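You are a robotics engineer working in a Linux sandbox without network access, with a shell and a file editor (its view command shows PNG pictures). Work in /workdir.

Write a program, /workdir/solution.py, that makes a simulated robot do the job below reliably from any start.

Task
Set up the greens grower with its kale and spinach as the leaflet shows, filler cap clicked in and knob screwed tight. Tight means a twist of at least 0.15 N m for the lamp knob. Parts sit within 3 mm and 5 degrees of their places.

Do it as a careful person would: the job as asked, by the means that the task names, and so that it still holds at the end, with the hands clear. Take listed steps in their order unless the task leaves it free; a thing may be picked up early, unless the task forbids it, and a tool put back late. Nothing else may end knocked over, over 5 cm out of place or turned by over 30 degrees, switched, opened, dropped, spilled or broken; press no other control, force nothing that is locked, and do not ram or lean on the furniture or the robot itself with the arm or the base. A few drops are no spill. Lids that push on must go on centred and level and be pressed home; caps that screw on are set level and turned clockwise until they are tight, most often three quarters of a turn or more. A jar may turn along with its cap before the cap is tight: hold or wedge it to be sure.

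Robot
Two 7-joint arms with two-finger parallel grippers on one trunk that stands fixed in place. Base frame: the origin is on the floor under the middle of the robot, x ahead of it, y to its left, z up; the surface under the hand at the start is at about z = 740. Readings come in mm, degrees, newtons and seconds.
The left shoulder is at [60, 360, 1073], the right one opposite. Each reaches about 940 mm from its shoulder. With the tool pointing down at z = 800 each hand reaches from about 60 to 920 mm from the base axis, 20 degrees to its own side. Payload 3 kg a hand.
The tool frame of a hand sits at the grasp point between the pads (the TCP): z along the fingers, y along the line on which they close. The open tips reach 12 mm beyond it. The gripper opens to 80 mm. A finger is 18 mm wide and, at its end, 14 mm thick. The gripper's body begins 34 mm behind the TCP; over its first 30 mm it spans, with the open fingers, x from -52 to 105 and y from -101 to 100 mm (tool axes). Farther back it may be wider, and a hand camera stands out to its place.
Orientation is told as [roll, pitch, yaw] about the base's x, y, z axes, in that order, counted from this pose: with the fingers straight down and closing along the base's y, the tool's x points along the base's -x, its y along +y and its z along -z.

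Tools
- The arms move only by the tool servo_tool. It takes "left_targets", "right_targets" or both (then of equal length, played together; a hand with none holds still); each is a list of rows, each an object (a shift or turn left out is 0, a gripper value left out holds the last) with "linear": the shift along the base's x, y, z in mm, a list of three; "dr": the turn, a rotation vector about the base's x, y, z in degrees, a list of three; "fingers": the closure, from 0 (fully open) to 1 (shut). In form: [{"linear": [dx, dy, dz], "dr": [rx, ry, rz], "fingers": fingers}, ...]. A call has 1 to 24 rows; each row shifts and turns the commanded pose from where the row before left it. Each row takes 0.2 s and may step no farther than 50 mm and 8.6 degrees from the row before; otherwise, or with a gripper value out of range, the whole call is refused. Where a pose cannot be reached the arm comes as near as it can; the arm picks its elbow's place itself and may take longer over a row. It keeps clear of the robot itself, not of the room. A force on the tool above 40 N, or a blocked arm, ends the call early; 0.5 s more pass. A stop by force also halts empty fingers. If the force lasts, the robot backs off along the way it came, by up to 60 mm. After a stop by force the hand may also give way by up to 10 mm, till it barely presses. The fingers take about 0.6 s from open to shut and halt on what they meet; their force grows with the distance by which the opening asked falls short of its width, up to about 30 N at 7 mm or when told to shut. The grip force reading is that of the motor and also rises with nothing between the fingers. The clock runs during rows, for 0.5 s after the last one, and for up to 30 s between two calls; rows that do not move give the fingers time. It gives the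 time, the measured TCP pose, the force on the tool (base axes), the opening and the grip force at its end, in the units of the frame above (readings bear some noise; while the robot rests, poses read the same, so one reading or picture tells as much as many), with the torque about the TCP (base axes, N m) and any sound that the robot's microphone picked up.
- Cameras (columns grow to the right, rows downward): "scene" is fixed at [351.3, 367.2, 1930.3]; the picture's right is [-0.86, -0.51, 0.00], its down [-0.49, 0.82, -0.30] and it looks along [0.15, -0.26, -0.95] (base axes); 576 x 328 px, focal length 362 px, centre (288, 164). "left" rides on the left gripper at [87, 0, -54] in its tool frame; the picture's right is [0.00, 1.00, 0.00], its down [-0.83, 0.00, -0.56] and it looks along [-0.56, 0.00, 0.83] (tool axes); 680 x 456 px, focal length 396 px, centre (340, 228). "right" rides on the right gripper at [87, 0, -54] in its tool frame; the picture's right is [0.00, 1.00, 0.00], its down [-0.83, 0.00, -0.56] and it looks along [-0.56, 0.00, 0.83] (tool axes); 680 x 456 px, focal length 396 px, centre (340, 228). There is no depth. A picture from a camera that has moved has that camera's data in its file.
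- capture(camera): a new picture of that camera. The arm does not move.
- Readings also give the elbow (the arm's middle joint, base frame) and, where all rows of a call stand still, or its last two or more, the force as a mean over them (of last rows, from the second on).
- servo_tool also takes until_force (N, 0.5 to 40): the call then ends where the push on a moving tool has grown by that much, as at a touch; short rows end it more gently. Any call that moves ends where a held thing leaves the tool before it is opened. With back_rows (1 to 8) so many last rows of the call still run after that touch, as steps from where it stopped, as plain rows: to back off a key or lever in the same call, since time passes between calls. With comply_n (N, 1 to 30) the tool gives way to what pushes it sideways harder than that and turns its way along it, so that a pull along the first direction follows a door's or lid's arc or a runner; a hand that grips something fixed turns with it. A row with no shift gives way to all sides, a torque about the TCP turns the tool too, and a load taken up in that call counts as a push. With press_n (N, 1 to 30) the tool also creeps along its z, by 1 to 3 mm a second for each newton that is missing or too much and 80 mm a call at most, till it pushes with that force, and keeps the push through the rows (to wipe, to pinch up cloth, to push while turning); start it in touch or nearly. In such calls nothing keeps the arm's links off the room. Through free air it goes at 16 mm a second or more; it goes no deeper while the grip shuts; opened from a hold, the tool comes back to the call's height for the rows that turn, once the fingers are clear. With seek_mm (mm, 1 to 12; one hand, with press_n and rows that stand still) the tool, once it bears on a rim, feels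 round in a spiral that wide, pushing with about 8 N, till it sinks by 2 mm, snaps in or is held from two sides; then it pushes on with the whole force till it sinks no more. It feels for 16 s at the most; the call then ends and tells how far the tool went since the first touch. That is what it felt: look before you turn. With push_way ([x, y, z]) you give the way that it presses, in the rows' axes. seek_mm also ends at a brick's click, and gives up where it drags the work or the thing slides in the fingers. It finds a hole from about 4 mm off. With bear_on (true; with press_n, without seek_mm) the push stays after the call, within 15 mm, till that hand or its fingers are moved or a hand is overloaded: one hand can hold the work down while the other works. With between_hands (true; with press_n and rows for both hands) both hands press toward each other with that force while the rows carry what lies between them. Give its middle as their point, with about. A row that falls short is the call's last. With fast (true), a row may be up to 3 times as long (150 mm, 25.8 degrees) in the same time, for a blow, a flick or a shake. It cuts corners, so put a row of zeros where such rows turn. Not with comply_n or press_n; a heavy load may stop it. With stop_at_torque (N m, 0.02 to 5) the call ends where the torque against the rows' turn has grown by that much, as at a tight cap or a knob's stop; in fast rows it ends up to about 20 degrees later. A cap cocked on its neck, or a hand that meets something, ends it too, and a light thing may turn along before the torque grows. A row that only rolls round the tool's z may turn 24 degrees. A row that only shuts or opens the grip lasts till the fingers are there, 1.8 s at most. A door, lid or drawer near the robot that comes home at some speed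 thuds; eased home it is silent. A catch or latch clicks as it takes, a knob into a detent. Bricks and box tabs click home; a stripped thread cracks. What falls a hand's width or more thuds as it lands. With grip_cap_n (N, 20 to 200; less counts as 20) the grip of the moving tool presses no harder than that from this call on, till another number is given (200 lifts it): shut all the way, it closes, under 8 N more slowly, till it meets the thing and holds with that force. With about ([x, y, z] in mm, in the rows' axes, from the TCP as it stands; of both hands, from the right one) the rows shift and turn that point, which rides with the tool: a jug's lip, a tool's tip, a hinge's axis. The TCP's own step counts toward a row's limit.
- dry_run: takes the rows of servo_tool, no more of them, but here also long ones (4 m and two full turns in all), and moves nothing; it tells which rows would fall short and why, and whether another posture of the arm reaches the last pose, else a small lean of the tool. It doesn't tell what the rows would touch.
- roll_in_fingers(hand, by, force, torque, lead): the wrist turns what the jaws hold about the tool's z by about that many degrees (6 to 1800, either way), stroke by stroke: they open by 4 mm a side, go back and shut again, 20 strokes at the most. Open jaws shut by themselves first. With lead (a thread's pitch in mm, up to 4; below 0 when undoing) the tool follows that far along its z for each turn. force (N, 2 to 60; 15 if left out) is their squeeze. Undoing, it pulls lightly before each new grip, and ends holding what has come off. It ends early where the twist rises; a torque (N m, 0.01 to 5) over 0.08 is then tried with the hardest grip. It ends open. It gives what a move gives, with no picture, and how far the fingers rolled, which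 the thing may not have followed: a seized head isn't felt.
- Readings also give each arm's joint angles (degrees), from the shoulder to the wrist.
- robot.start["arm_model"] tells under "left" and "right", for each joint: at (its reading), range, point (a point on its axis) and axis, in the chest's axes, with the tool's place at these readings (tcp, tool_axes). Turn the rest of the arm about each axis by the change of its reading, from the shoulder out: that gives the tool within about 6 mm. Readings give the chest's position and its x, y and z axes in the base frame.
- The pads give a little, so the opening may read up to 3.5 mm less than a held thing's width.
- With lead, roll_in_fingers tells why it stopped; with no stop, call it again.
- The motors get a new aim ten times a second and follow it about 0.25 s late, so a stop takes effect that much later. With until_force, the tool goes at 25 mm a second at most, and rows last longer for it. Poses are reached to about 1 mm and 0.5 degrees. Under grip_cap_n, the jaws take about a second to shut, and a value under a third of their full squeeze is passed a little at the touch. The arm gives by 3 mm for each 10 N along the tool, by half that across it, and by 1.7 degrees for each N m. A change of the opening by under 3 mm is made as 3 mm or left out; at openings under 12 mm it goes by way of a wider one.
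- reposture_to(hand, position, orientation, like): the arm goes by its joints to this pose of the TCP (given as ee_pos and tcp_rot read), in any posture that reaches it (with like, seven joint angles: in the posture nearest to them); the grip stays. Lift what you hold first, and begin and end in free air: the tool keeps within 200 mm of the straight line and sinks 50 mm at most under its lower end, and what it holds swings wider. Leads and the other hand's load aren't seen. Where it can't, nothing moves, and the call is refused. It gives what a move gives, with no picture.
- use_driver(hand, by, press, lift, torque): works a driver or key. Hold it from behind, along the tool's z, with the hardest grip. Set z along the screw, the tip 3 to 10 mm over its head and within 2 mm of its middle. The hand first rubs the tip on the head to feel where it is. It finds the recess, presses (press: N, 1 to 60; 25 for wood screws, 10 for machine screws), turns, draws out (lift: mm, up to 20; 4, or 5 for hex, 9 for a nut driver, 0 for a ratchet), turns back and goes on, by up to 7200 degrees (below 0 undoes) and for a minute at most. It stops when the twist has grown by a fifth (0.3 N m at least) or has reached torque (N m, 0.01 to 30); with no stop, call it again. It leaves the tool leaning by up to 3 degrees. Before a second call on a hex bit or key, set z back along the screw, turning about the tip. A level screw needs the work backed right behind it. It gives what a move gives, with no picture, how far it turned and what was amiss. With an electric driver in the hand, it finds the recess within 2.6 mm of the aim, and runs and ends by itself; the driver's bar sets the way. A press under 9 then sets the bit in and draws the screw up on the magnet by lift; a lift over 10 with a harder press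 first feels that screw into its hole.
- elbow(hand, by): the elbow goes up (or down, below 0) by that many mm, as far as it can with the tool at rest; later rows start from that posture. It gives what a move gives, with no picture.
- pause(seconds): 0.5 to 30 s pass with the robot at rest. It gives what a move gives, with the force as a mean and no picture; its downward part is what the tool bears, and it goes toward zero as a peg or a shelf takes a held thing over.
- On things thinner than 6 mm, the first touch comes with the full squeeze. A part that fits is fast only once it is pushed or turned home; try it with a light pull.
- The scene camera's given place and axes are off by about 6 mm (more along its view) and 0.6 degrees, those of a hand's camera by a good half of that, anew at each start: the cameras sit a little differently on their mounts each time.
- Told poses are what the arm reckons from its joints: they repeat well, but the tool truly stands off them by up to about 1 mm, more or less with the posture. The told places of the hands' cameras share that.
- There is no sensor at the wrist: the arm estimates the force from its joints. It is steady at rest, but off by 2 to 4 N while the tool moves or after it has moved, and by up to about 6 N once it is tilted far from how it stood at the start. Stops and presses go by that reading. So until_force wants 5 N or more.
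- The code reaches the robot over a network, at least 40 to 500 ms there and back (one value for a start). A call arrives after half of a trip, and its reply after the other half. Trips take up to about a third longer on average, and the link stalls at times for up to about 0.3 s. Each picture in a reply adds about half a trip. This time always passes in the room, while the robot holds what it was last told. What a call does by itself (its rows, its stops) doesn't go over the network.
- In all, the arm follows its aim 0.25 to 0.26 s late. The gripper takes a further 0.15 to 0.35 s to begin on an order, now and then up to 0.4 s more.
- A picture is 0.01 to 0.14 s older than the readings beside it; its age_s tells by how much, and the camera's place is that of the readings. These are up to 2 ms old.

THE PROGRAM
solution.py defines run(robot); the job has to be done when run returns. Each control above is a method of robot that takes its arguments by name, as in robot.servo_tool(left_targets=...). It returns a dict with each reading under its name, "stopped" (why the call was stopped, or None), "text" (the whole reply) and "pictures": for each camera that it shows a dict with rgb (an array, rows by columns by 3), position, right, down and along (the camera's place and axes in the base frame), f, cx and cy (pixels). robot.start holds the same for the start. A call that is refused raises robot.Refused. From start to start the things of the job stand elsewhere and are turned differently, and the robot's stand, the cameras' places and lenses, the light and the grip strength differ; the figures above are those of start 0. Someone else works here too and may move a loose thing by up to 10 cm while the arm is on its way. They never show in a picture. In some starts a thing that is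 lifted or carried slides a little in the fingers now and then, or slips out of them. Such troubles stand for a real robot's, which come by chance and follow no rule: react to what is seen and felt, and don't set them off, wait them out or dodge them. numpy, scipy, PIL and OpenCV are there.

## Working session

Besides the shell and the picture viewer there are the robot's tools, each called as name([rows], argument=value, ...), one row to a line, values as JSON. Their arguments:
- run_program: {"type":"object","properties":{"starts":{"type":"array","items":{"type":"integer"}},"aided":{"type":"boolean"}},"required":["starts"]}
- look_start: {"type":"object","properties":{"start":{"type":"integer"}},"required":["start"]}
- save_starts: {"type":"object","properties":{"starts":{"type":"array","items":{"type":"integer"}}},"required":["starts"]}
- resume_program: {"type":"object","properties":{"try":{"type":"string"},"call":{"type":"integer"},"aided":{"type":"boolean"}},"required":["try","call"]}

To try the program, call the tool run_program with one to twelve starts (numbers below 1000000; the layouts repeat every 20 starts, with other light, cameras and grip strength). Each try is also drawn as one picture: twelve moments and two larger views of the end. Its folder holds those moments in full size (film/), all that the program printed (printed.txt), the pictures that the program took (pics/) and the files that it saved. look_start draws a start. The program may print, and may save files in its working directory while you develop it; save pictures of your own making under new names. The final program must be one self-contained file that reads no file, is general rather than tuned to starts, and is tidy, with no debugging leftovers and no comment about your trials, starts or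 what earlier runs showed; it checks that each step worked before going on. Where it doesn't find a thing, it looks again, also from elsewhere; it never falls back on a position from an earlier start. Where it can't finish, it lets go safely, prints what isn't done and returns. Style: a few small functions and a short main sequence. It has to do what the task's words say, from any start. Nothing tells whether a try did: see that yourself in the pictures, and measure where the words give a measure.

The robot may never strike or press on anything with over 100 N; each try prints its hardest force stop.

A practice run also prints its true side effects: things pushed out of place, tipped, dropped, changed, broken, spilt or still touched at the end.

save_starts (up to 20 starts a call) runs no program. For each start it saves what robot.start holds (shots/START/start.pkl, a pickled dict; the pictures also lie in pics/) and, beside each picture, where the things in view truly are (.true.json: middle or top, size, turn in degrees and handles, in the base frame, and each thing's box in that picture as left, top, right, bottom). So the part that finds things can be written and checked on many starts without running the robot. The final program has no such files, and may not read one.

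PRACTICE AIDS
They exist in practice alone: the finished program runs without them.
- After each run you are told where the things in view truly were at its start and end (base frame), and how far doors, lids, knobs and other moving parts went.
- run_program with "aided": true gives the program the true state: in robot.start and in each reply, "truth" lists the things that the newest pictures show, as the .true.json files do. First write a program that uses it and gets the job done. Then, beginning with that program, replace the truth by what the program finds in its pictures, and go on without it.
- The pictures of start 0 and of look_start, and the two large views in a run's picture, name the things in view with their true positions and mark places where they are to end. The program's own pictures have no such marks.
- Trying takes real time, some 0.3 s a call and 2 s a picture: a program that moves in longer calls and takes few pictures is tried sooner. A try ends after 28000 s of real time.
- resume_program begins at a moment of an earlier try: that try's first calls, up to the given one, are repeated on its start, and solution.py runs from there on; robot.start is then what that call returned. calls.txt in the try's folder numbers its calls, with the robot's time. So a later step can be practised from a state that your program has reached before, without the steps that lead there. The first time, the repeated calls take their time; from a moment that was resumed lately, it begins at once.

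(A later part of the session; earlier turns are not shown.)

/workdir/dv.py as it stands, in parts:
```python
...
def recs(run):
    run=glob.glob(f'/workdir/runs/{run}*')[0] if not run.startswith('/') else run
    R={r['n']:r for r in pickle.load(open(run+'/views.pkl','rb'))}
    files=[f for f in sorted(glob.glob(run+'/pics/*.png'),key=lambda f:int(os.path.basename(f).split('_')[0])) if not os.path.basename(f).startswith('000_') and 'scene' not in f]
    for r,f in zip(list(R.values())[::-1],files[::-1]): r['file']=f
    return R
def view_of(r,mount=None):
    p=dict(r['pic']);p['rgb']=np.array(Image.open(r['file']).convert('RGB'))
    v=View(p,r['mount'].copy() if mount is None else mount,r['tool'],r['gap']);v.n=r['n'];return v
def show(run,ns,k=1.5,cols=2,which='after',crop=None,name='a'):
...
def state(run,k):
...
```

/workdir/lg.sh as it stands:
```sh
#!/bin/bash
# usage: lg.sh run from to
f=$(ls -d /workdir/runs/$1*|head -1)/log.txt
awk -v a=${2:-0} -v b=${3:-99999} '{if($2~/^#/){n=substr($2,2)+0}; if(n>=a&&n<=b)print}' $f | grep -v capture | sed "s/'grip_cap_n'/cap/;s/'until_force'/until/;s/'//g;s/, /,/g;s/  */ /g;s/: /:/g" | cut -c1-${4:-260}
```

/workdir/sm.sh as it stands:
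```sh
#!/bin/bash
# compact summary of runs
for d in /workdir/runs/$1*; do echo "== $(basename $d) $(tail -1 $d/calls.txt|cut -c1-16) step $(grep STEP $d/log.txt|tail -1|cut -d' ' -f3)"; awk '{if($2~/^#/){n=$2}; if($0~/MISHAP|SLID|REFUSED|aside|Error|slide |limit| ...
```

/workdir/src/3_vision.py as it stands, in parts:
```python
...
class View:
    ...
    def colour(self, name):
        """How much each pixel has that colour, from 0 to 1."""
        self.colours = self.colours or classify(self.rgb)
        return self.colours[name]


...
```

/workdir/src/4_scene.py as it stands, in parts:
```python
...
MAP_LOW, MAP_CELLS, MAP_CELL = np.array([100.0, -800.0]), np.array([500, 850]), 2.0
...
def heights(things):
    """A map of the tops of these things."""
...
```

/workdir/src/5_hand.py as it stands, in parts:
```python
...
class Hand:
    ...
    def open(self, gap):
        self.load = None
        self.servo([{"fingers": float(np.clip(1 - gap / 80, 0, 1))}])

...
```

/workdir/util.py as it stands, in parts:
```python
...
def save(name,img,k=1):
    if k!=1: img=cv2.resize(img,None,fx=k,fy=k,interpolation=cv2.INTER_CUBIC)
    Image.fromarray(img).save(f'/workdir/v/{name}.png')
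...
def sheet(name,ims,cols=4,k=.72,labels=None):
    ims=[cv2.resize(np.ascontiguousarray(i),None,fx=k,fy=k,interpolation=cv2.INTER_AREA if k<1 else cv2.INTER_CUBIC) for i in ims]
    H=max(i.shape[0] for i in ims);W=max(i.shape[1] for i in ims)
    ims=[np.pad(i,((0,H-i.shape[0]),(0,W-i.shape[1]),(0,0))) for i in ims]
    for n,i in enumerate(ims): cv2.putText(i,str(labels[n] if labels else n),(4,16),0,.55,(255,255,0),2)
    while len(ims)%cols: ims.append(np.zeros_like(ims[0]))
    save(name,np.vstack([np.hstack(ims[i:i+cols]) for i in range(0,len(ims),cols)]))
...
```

```bash
cd /workdir; ./sm.sh 016 150 16
```

```text
== 016_start62 629 1019.2 s rep step 0
#17 slide [52. 23. 0.] [0. 0. 0.] [40. 58. 58.]
#21 MISHAP the tank is not where it was
#27 slide [52. 22. 0.] [0. 0. 0.] [40. 58. 58.]
#33 MISHAP the fingers touched something above the tank
#39 slide [46. 35. 0.] [0. 0. 0.] [40. 58. 58.]
#45 MISHAP the fingers touched something above the tank
#51 slide [52. 22. 0.] [0. 0. 0.] [40. 58. 58.]
#57 MISHAP the fingers touched something above the tank
#109 SLID? pump 3 0 0.7
#122 depth after seek pump [-0.96 0.74 7.35]
#133 depth after seek pump [-0.98 1.48 7.28]
#134 MISHAP the pump does not go in
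#137 SLID? pump 3 0 0.82
#138 MISHAP the pump slipped out
#157 inspect ('pum', 725, -35, 771, 0, 0.65) [('pum', 725, -35, 771, 0, 0.52)]
#157 slide [39. 17. 0.] [0. 0. 0.] [40. 58. 58.]
== 016_start63 506 1075.7 s rep step 18
#17 slide [207. 38. -0.] [ 0. -0. -10.] [128. 0. 58.]
#63 MISHAP the grower is not where it was
#66 SLID? pump 3 0 0.8
#268 MISHAP the plug is not where it was
#286 inspect ('plu', 602, 87, 848, 78, 0.41, 0.71) []
#302 inspect ('plu', 659, -278, 781, 0, 0.98, 0.87) [('plu', 659, -278, 781, 0, 0.84, 0.85)]
#454 #454 REFUSED reposture_to it found no way there; nothing moved [414.0, 4.0, 1058.0] [0.0, -8.0, 0.0] [47.0, -9.0, 0.0, 132.0, -7.0, 51.0, 52.0]
#455 #455 REFUSED reposture_to it found no way there; nothing moved [438.0, 91.0, 1058.0] [0.0, -8.0, -30.0] [52.0, 7.0, -0.0, 112.0, -9.0, 60.0, 87.0
== 016_start64 152 509.1 s repo step 0
#44 MISHAP the pump slipped out
#61 inspect ('pum', 642, -8, 769, 90, 0.88) []
#91 inspect ('pum', 654, -10, 770, 90, 0.97) [('pum', 654, -10, 769, 90, 0.35)]
#91 MISHAP there is no way to take the pump
#101 MISHAP there is no way to take the pump
#111 MISHAP there is no way to take the pump
#121 MISHAP there is no way to take the pump
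#131 MISHAP there is no way to take the pump
#141 MISHAP there is no way to take the pump
#151 MISHAP there is no way to take the pump
== 016_start65 370 728.6 s repo step 9
#17 slide [-65. -52. 0.] [ 0. 0. 10.] [40. 58. 58.]
#33 slide [ -9. -11. 0.] [0. 0. 0.] [40. 58. 58.]
#85 #85 REFUSED reposture_to it found no way there; nothing moved [457.0, -66.0, 1011.0] [0.0, -8.0, 30.0] [49.0, 9.0, -0.0, 117.0, -10.0, 53.0, 85.0]
#93 depth after seek pump [-2.67 0.21 1.01]
#178 SLID? basket 3 0 0.79
#264 MISHAP the plug is not where it was
#282 inspect ('plu', 700, -39, 767, 81, 0.64, 0.0) []
#298 inspect ('plu', 647, 18, 864, 50, 0.55, 0.56) [('plu', 692, 41, 850, 49, 0.4, 0.63)]
#302 MISHAP the plug is not where it was
#320 inspect ('plu', 702, 11, 792, 145, 0.89, 0.69) [('plu', 694, 16, 795, 145, 0.55, 0.68)]
#320 MISHAP there is no way to take the plug
#330 MISHAP there is no way to take the plug
#340 MISHAP there is no way to take the plug
#350 MISHAP there is no way to take the plug
#360 MISHAP there is no way to take the plug
#370 MISHAP there is no way to take the plug
```

```bash
cd /workdir && ./lg.sh 016_start62 0 60 190 | head -70; cat dv.py
```

```text
3 #1 repos r {} [380.0,-539.9,1060.1] [-0.1,-0.1,0.0] F [1.0,0.5,1.9] g 80.0 0.0 
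4 #2 repos l {} [532.9,401.2,1113.5] [0.0,9.8,0.3] F [-0.3,0.9,-0.6] g 80.0 0.0 
7 #4 repos l {} [566.7,100.9,1112.0] [-0.2,15.0,0.1] F [-0.6,0.1,-0.1] g 80.0 0.0 
9 #6 repos l {} [373.8,119.7,1098.2] [0.2,21.8,0.3] F [-0.2,0.2,0.6] g 80.0 0.0 
13 #8 repos l {} [640.5,315.0,1100.6] [0.1,8.0,-90.1] F [-0.7,2.0,-0.2] g 80.0 0.1 
18 #10 repos l {} [620.8,237.1,1099.8] [-0.1,8.0,79.8] F [-0.3,1.4,0.0] g 80.0 0.1 
29 #12 repos l {} [507.3,172.7,961.8] [0.0,-0.1,-15.0] F [-0.2,0.9,0.0] g 80.0 0.1 
32 #14 repos l {} [580.0,229.1,962.0] [0.0,-0.1,-89.9] F [-1.3,0.4,0.6] g 80.0 0.1 
35 #16 repos l {} [653.2,173.0,962.0] [-0.2,-0.1,-165.0] F [-1.7,0.9,-0.3] g 80.0 0.1 
35 parts [(lam,543,439,760,0,0.93),(pos,460,443,763,90,0.88)]
35 left mount [ 0.3 -0.34 1.65 -0.01 0.22 0.13] [573.4 169.6 740. ] -159 0.9668874172185431
35 slide [52. 23. 0.] [0. 0. 0.] [40. 58. 58.]
46 #18 repos l {} [557.4,100.8,919.8] [0.1,-0.2,21.1] F [-2.2,0.6,-1.1] g 80.0 0.0 
48 #19 servo l {n:1,d:[0,0,0],f:0.82} [557.4,100.7,920.1] [-0.2,0.0,21.2] F [-1.9,0.7,-0.5] g 13.8 0.0 
49 #20 servo l {n:2,d:[0.0,0.0,-62.0]} [557.8,100.8,857.5] [-0.1,0.1,21.2] F [0.3,0.2,0.1] g 13.8 0.0 
49 fit tank [21] d [-2.08 3.32 0.09] [0. 0. 2.1] sup 0.24
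49 MISHAP the tank is not where it was
50 #22 servo l {n:2,d:[0.0,0.0,62.0]} [557.7,100.9,920.0] [-0.2,0.0,21.2] F [-1.2,-0.3,-0.9] g 13.8 0.0 
52 #23 repos l {} [500.1,178.3,970.4] [-0.2,0.1,-15.0] F [0.0,1.3,-1.2] g 13.8 0.1 
54 #24 servo l {n:1,d:[0,0,0],f:0.0} [500.3,178.1,970.3] [-0.2,0.1,-14.9] F [0.3,1.6,-1.1] g 79.7 0.1 
57 #26 repos l {} [578.1,238.0,970.1] [-0.3,0.0,-89.8] F [-0.1,0.8,-0.3] g 79.7 0.1 
57 fit tank [25,27] d [-0.65 1.7 -0.09] [ 0. -0. -1.6] sup 0.54
57 slide [52. 22. 0.] [0. 0. 0.] [40. 58. 58.]
61 #28 repos l {} [555.0,106.0,920.0] [0.0,-0.2,21.7] F [0.6,1.2,0.1] g 79.7 0.1 
63 #29 servo l {n:1,d:[0,0,0],f:0.82} [555.0,106.0,920.1] [0.0,-0.2,21.6] F [0.7,1.2,0.1] g 13.6 0.1 
64 #30 servo l {n:2,d:[0.0,0.0,-62.1]} [555.7,105.7,858.0] [0.0,-0.2,21.6] F [-1.0,1.4,-0.2] g 13.6 0.1 
64 fit tank [31] d [ 1.17 0.36 -0.21] [-0. -0. 0.] sup 0.60
65 #32 servo l {n:1,d:[1.2,0.4,-30.2]} [556.8,106.1,828.3] [0.0,-0.2,21.6] F [-1.0,0.5,0.5] g 13.6 0.1 
67 #33 servo l {until:8,n:6,d:[0.0,0.0,-30.0]} [557.3,105.6,814.4] [0.0,-0.2,21.6] F [-1.3,-0.5,-0.5] g 13.6 0.1 STOP row 5 (left hand):force 
67 MISHAP the fingers touched something above the tank
68 #34 servo l {n:3,d:[0.0,0.0,105.6]} [556.5,106.3,919.6] [0.0,-0.2,21.6] F [-1.1,-0.1,-1.3] g 13.6 0.1 
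70 #35 repos l {} [500.4,180.1,969.7] [-0.2,0.0,-15.0] F [-0.3,0.1,-0.1] g 13.6 0.0 
71 #36 servo l {n:1,d:[0,0,0],f:0.0} [500.3,180.3,969.7] [-0.2,0.0,-15.2] F [-0.5,0.3,0.4] g 80.0 0.1 
74 #38 repos l {} [578.1,239.8,969.2] [0.1,0.2,-90.3] F [0.7,1.2,-1.9] g 80.0 0.0 
74 fit tank [37,39] d [ 0.13 0.14 -0.08] [ 0. -0. 0.] sup 0.54
74 slide [46. 35. 0.] [0. 0. 0.] [40. 58. 58.]
79 #40 repos l {} [556.9,105.8,920.1] [0.1,0.0,21.8] F [0.1,1.5,-0.3] g 80.0 0.1 
80 #41 servo l {n:1,d:[0,0,0],f:0.82} [556.9,106.0,920.1] [0.1,0.0,21.8] F [0.1,1.5,-0.4] g 14.4 0.1 
81 #42 servo l {n:2,d:[0.0,0.0,-62.1]} [556.9,106.3,858.1] [0.1,0.1,21.8] F [-1.6,0.2,0.2] g 14.4 0.1 
81 fit tank [43] d [-1.74 -0.79 -0.1 ] [-0. -0. -0.1] sup 0.57
82 #44 servo l {n:1,d:[-1.8,-0.8,-30.1]} [555.1,105.4,828.8] [0.1,0.0,21.8] F [-0.9,0.1,-0.5] g 14.4 0.0 
84 #45 servo l {until:8,n:6,d:[0.0,0.0,-30.0]} [555.1,105.0,814.3] [0.0,0.0,21.7] F [-0.7,1.2,-0.2] g 14.4 0.0 STOP row 5 (left hand):force 
84 MISHAP the fingers touched something above the tank
85 #46 servo l {n:3,d:[0.0,0.0,105.7]} [554.6,105.7,919.1] [0.1,0.0,21.8] F [-1.7,1.3,-1.2] g 14.4 0.1 
87 #47 repos l {} [498.3,180.1,969.8] [-0.2,-0.1,-15.2] F [-1.7,0.4,-0.9] g 14.4 0.0 
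89 #48 servo l {n:1,d:[0,0,0],f:0.0} [498.7,179.7,969.8] [-0.1,-0.1,-15.1] F [-2.1,0.4,-0.5] g 79.8 0.0 
92 #50 repos l {} [577.0,239.2,969.9] [-0.1,-0.2,-90.2] F [-0.2,-0.2,-0.9] g 79.8 0.1 
92 fit tank [49,51] d [ 0.31 0.06 -0.08] [0. 0. 0.] sup 0.54
92 slide [52. 22. 0.] [0. 0. 0.] [40. 58. 58.]
97 #52 repos l {} [555.7,105.3,920.0] [-0.2,0.1,21.9] F [-0.7,1.0,0.5] g 79.8 0.1 
98 #53 servo l {n:1,d:[0,0,0],f:0.82} [555.7,105.4,919.9] [-0.2,0.1,21.9] F [-0.7,1.0,0.5] g 14.4 0.1 
99 #54 servo l {n:2,d:[0.0,0.0,-62.1]} [555.7,105.4,858.0] [-0.2,0.1,21.9] F [0.4,0.6,0.5] g 14.4 0.0 
99 fit tank [55] d [-0.9 -0.54 -0.17] [-0. 0. 0.] sup 0.62
100 #56 servo l {n:1,d:[-0.9,-0.5,-30.2]} [554.5,105.6,827.8] [-0.2,0.1,21.9] F [0.2,0.8,0.2] g 14.4 0.1 
102 #57 servo l {until:8,n:6,d:[0.0,0.0,-30.0]} [554.3,104.4,814.4] [-0.2,0.1,21.9] F [-1.3,2.2,0.6] g 14.3 0.0 STOP row 5 (left hand):force 
102 MISHAP the fingers touched something above the tank
103 #58 servo l {n:3,d:[0.0,0.0,105.6]} [553.7,105.1,919.8] [-0.2,0.1,21.9] F [-2.1,0.3,-1.2] g 14.4 0.1 
105 #59 repos l {} [498.0,179.2,969.9] [0.0,0.0,-15.1] F [0.5,0.4,-1.5] g 14.4 0.0 
106 #60 servo l {n:1,d:[0,0,0],f:0.0} [498.0,179.0,969.7] [0.0,0.1,-15.1] F [0.3,0.5,-1.6] g 80.0 0.1 
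import glob as _g,time
note=print
for _f in sorted(_g.glob('/workdir/src/[1-9]*.py')): exec(compile(open(_f).read(),_f,'exec'))
from util import *
def brief(t,views=None): return (t.shape.name[:3], *t.middle.round().astype(int).tolist(), round(tilt(t.pose)), round(float(merit(t, views) if views else t.support), 2))
DOWN=np.diag([-1.,1,-1,1])
def mkviews(s,cam,P=None,run=None,gap=80):
    run=run or rundir(s,6 if s<32 else 7)
    try: st=pickle.load(open(f'/workdir/runs/{run}/start.pkl','rb'))
    except: st=load(s)
    mount=np.zeros(6)
    T=pose(*st[cam+'_ee_pos'],*st[cam+'_tcp_rot'])@DOWN
    rel=inv(View(st['pictures'][cam],mount,T,80).told)@T
    out=[]
    for p in P or survey(s,cam):
        out.append(View(p,mount,View(p,mount,T,gap).told@rel,gap))
    return out
NAMES={'grower tank':TANK,'water pump':PUMP,'planting deck':DECK,'net basket':BASKET,'kale plug':PLUG,'spinach plug':PLUG,'clear dome':DOME,'water gauge':GAUGE,'lamp hood':LAMP,'filler cap':CAP}
def draw(view,things,k=2,others=()):
    im=cv2.resize(view.rgb.astype(np.uint8),None,fx=k,fy=k,interpolation=cv2.INTER_CUBIC)
    for t in things:
        X,n,tn=visible_edges(t,view,others)
        if not len(X): continue
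        uv=view.project(X);d=edge_offsets(view,uv,n,tn,2)
        for u,e in zip(uv,d): cv2.circle(im,tuple(np.round(((u+.5)*k-.5)*4).astype(int)),4,(0,255,0) if abs(e)<1.2 else (255,0,0),-1,cv2.LINE_AA,2)
    return im
SHAPES={s.name:s for s in (TANK,DECK,LAMP,POST,PUMP,BASKET,PLUG,DOME,GAUGE,CAP,KNOB)}
def recs(run):
    run=glob.glob(f'/workdir/runs/{run}*')[0] if not run.startswith('/') else run
    R={r['n']:r for r in pickle.load(open(run+'/views.pkl','rb'))}
    files=[f for f in sorted(glob.glob(run+'/pics/*.png'),key=lambda f:int(os.path.basename(f).split('_')[0])) if not os.path.basename(f).startswith('000_') and 'scene' not in f]
    for r,f in zip(list(R.values())[::-1],files[::-1]): r['file']=f
    return R
def view_of(r,mount=None):
    p=dict(r['pic']);p['rgb']=np.array(Image.open(r['file']).convert('RGB'))
    v=View(p,r['mount'].copy() if mount is None else mount,r['tool'],r['gap']);v.n=r['n'];return v
def show(run,ns,k=1.5,cols=2,which='after',crop=None,name='a'):
    R=recs(run);ims=[]
    for n in ns:
        r=R[n];v=view_of(r)
        im=cv2.resize(v.rgb.astype(np.uint8),None,fx=k,fy=k,interpolation=cv2.INTER_CUBIC)
        for f in r['fits']:
            t=Thing(SHAPES[f['name']],f[which]);X,nn,tn=visible_edges(t,v,[Thing(SHAPES[a],b) for a,b in f['others']])
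            if not len(X): continue
            uv=v.project(X);d=edge_offsets(v,uv,nn,tn,2)
            for u,e in zip(uv,d): cv2.circle(im,tuple(np.round(((u+.5)*k-.5)*4).astype(int)),4,(0,255,0) if abs(e)<1.2 else (255,0,0),-1,cv2.LINE_AA,2)
        if crop: im=im[int(crop[1]*k):int(crop[3]*k),int(crop[0]*k):int(crop[2]*k)]
        ims.append(im)
    sheet(name,ims,cols,1,ns)
def measure(make,p0,poses,viewsets,doubt,pdoubt=1.,others=None,reaches=(5,3,2,2),W=30):
    """Fits shape parameters; poses[i] is seen in viewsets[i]."""
    p=np.array(p0,float);poses=[T.copy() for T in poses];n=len(poses);m=len(p)
    dd=np.r_[np.tile(doubt,n),np.broadcast_to(pdoubt,m)].astype(float);drift=np.zeros(len(dd))
    for reach in reaches:
        sh=make(*p);alt=[make(*(p+.05*np.eye(m)[j])) for j in range(m)];O=[];S=[]
        for i,(T,V) in enumerate(zip(poses,viewsets)):
            for v in V:
                oth=others[i] if others else ()
                t=Thing(sh,T);off,bt,bc=edge_equations(t,v,oth,reach)
                if not len(off): continue
                X,N,_=visible_edges(t,v,oth);uv=v.project(X);rows=np.zeros((len(off),len(dd)));rows[:,6*i:6*i+6]=bt
                for j,a in enumerate(alt):
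                    X2,N2,_=visible_edges(Thing(a,T),v,oth)
                    if not len(X2): continue
                    u2=v.project(X2);k=(length(uv[:,None]-u2[None])+20*length(N[:,None]-N2[None])).argmin(1)
                    g=((u2[k]-uv)*N).sum(1)/.05;g[(length(u2[k]-uv)>2)|(abs(g)>12)]=0;rows[:,6*n+j]=g
                O.append(off);S.append(rows)
        O=np.concatenate(O);S=np.vstack(S);good=~np.isnan(O);O=O[good];S=S[good];step=np.zeros(len(dd))
        for _ in range(6):
            Wt=.2*S.T/(1+((O-S@step)/(reach/3))**2);step=np.linalg.solve(Wt@S+np.diag(dd**-2),Wt@O-drift/dd**2)
        drift+=step;p+=step[6*n:]
        for i in range(n):
            c=Thing(sh,poses[i]).middle;poses[i]=shifted(motion(step[6*i:6*i+6])@shifted(poses[i],-c),c)
    print('params',p.round(2),'med res %.2f'%np.median(abs(O-S@step)),len(O));return p,poses
def state(run,k):
    import zlib
    d=pickle.loads(zlib.decompress(open(glob.glob(f'/workdir/runs/{run}*')[0]+'/state%02d.z'%k,'rb').read()));sc=Scene();sc.__dict__.update(d['maps'])
    sc.loose,sc.grower=([Thing(SHAPES[x[0]],*x[1:4]) for x in d[q]] for q in('loose','grower'));H=[]
    for side in('left','right'):
        h=Hand.__new__(Hand);h.__dict__.update(d['hands'][side]);h.scene=sc;h.load=None;H.append(h)
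    H[0].other,H[1].other=H[1],H[0]
    return sc,*H
```

```bash
cd /workdir && python3 -c "
from dv import *
show('016_start62',[17,21,25,27],k=1)
"
```

```text
(no output)
```

View /workdir/v/a.png

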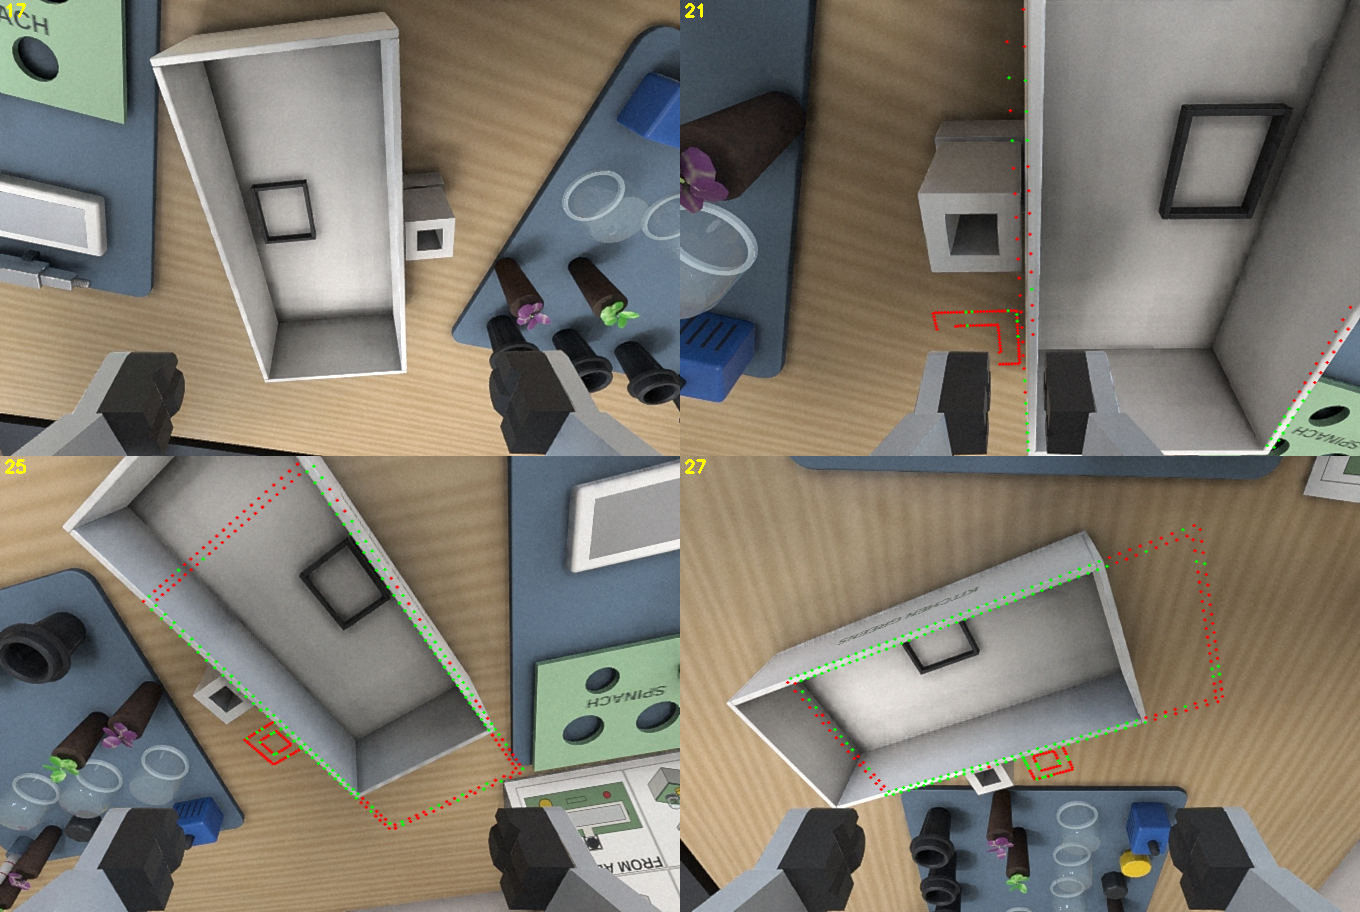

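```bash
cd /workdir && ./lg.sh 016_start65 255 322 170 | grep -v "^[0-9]* #"; grep -h "parts \[" runs/016_start65/log.txt | cut -c1-900;  ./lg.sh 016_start63 262 304 170 | grep -v "^[0-9]* #"; python3 -c "
from dv import *
show('016_start65',[264],k=1,name='b');show('016_start63',[268],k=1,name='c')
Image.fromarray(np.hstack([np.array(Image.open('v/%s.png'%n))[:456,:680] for n in 'bc'])).save('v/a.png')
"
```

```text
415 depth spinach plug [-0.07 -0.15 14.02]
418 plant [0.04 0.87 0. ]
418 STEP 9 spinach plug after call 258
418 plan spinach plug [98]
426 fit plug [264] d [ 2.96 0.37 -0.01] [ 0. -0. 1.9] sup 0.09
426 MISHAP the plug is not where it was
426 RECOVER 264 after call 263
437 fit deck [268,270] d [-0.31 -0.01 0.22] [ 0. -0. 0.2] sup 0.95
448 plant [0. 0. 0.]
448 stock [(plu,700,-39,767,81,0.54,0.0)]
465 inspect (plu,700,-39,767,81,0.64,0.0) []
487 stock [(plu,647,18,864,50,0.4,0.56)]
508 inspect (plu,647,18,864,50,0.55,0.56) [(plu,692,41,850,49,0.4,0.63)]
508 plan spinach plug [62]
520 fit plug [302] d [0. 0. 0.] [0. 0. 0.] sup 0.00
520 MISHAP the plug is not where it was
520 RECOVER 302 after call 301
529 fit deck [306,308] d [-0.02 -0.05 0.12] [ 0. -0. -0.] sup 0.96
540 plant [0. 0. 0.]
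540 stock [(plu,702,11,792,145,0.59,0.69)]
558 inspect (plu,702,11,792,145,0.89,0.69) [(plu,694,16,795,145,0.55,0.68)]
558 plan spinach plug [9999]
558 MISHAP there is no way to take the plug
558 RECOVER 320 after call 319
36 parts [('lam', 645, 429, 760, 0, 0.92), ('pos', 562, 431, 763, 90, 0.71)]
126 parts [('kno', 812, -226, 758, 0, 0.96), ('bas', 482, -261, 766, 0, 0.95), ('dom', 740, -324, 766, 0, 0.9), ('fil', 827, -142, 758, 0, 0.9), ('dom', 741, -155, 766, 0, 0.88), ('bas', 593, -227, 774, 0, 0.85), ('dom', 741, -226, 766, 0, 0.85), ('dom', 741, -82, 766, 0, 0.84), ('bas', 593, -155, 774, 0, 0.76), ('plu', 669, -93, 781, 0, 0.81, -0.59), ('bas', 615, -84, 774, 0, 0.75), ('pum', 813, -83, 771, 0, 0.74), ('gau', 813, -298, 784, 0, 0.69), ('plu', 648, -167, 781, 0, 0.65, 0.88), ('plu', 667, -226, 781, 0, 0.71, -0.52), ('plu', 472, -613, 754, 86, 0.33, 0.0)]
471 plant [0.14 0.65 0. ]
471 STEP 9 spinach plug after call 263
471 plan spinach plug [100]
481 fit plug [268] d [-0.31 -2.37 -0.02] [ 0.1 0. -1.5] sup 0.20
481 MISHAP the plug is not where it was
481 RECOVER 268 after call 268
494 fit deck [272,274] d [-0.05 -0.25 0.22] [-0. -0. 0.] sup 0.95
506 plant [0. 0.01 0. ]
506 stock [(plu,602,87,848,78,0.29,0.71)]
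525 inspect (plu,602,87,848,78,0.41,0.71) []
551 stock [(plu,659,-278,781,0,0.76,0.87)]
572 inspect (plu,659,-278,781,0,0.98,0.87) [(plu,659,-278,781,0,0.84,0.85)]
572 plan spinach plug [15]
```

View /workdir/v/a.png

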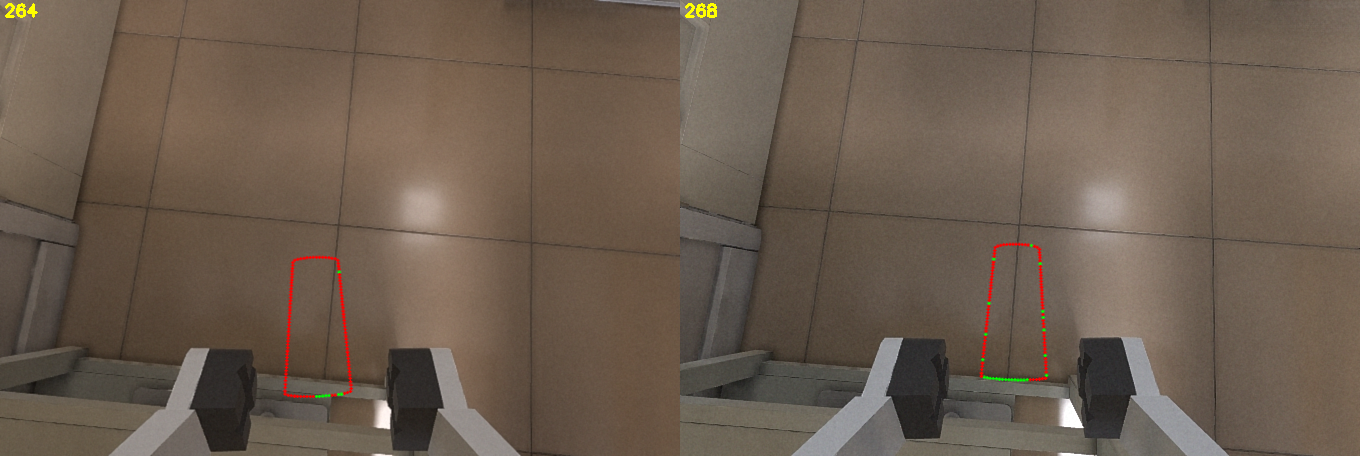

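```bash
cd /workdir && ./lg.sh 016_start64 40 92 150 | grep -v "^[0-9]* #.*repos" | head -30; python3 -c "
from dv import *
R=recs('016_start64');print([n for n in R if 44<n<93])
ims=[]
for n in [n for n in R if n<=91][-3:]:
    v=view_of(R[n]);ims+=[v.rgb.astype(np.uint8)[100:360,200:500],np.repeat((255*v.colour('blue')).astype(np.uint8)[100:360,200:500,None],3,2)]
sheet('a',ims[::2]+ims[1::2],3,1)
"
```

```text
104 #40 servo r {until:8,n:6,d:[0.0,0.0,-30.0]} [763.2,-130.7,783.5] [-0.2,-0.1,0.1] F [-1.1,-0.3,-0.1] g 53.1 0.0 
106 #41 servo r {cap:200,n:2,d:[0,0,0],f:1.0} [763.0,-130.4,783.7] [-0.1,0.1,0.1] F [-0.3,-0.2,-0.6] g 43.5 28.1 
107 #42 servo r {n:3,d:[0.0,0.0,30.0]} [763.2,-130.8,812.8] [0.0,0.2,0.1] F [0.0,0.4,-2.7] g 43.5 28.4 
108 #43 servo r {n:3,d:[0.0,0.0,112.0]} [762.8,-130.9,925.1] [-0.1,0.2,0.1] F [0.5,-0.7,-1.8] g 43.5 27.8 
111 MISHAP the pump slipped out
111 RECOVER 44 after call 44
114 #46 servo r {n:1,d:[0,0,0],f:0.0} [526.9,-3.9,970.2] [-0.1,0.1,45.1] F [0.0,-1.3,-0.7] g 80.0 0.0 
118 fit tank [47,49] d [-0.3 0.1 0.05] [ 0. -0. 0.] sup 0.99
129 seated pump [-3. -3.1 -6.9] 2.5 0.45 0.0
129 stock [(pum,642,-8,769,90,0.31)]
146 inspect (pum,642,-8,769,90,0.88) []
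169 stock []
199 stock [(pum,654,-10,770,90,0.35)]
223 inspect (pum,654,-10,770,90,0.97) [(pum,654,-10,769,90,0.35)]
223 plan pump [9999]
223 MISHAP there is no way to take the pump
223 RECOVER 91 after call 91
[47, 49, 51, 53, 55, 57, 59, 61, 63, 65, 67, 69, 71, 73, 75, 77, 79, 81, 83, 85, 87, 89, 91]
```

View /workdir/v/a.png

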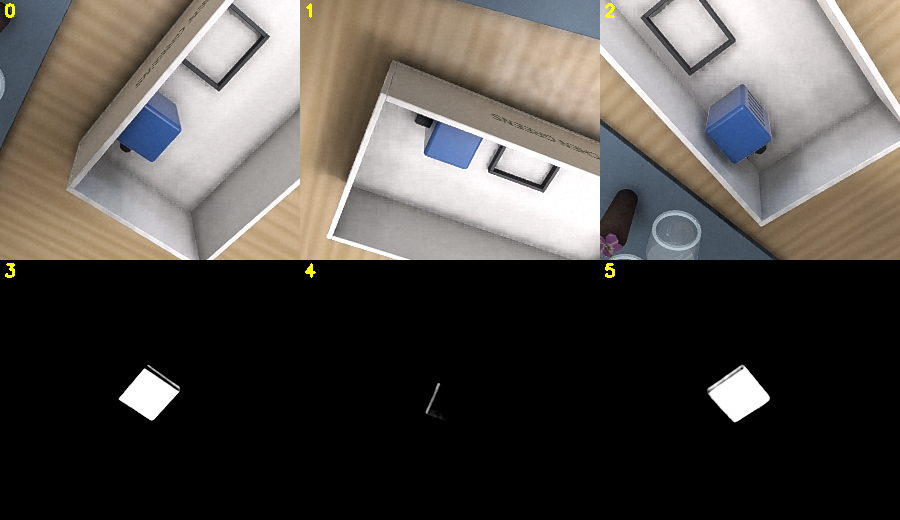

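```bash
cd /workdir && cat > a2.py <<'E'
from dv import *
ims=[]
for r in ['016_start62','016_start63','016_start64','016_start65']:
    sc,L,R=state(r,0)
    im=np.zeros((*MAP_CELLS,3),np.uint8);im[sc.wood]=(190,160,120);im[sc.mat]=(80,110,160);im[sc.leaflet]=255;im[heights(sc.things)>0]=(255,0,0)
    ims.append(cv2.resize(im[::-1,::-1],None,fx=.6,fy=.6,interpolation=cv2.INTER_AREA))
R=recs('016_start65');ns=[n for n in R if R[n]['side']=='right'][3:9]
for n in ns[:4:3]: ims.append(cv2.resize(view_of(R[n]).rgb.astype(np.uint8),(510,300)))
sheet('a',ims,2,1)
E
python3 a2.py
```

```text
(no output)
```

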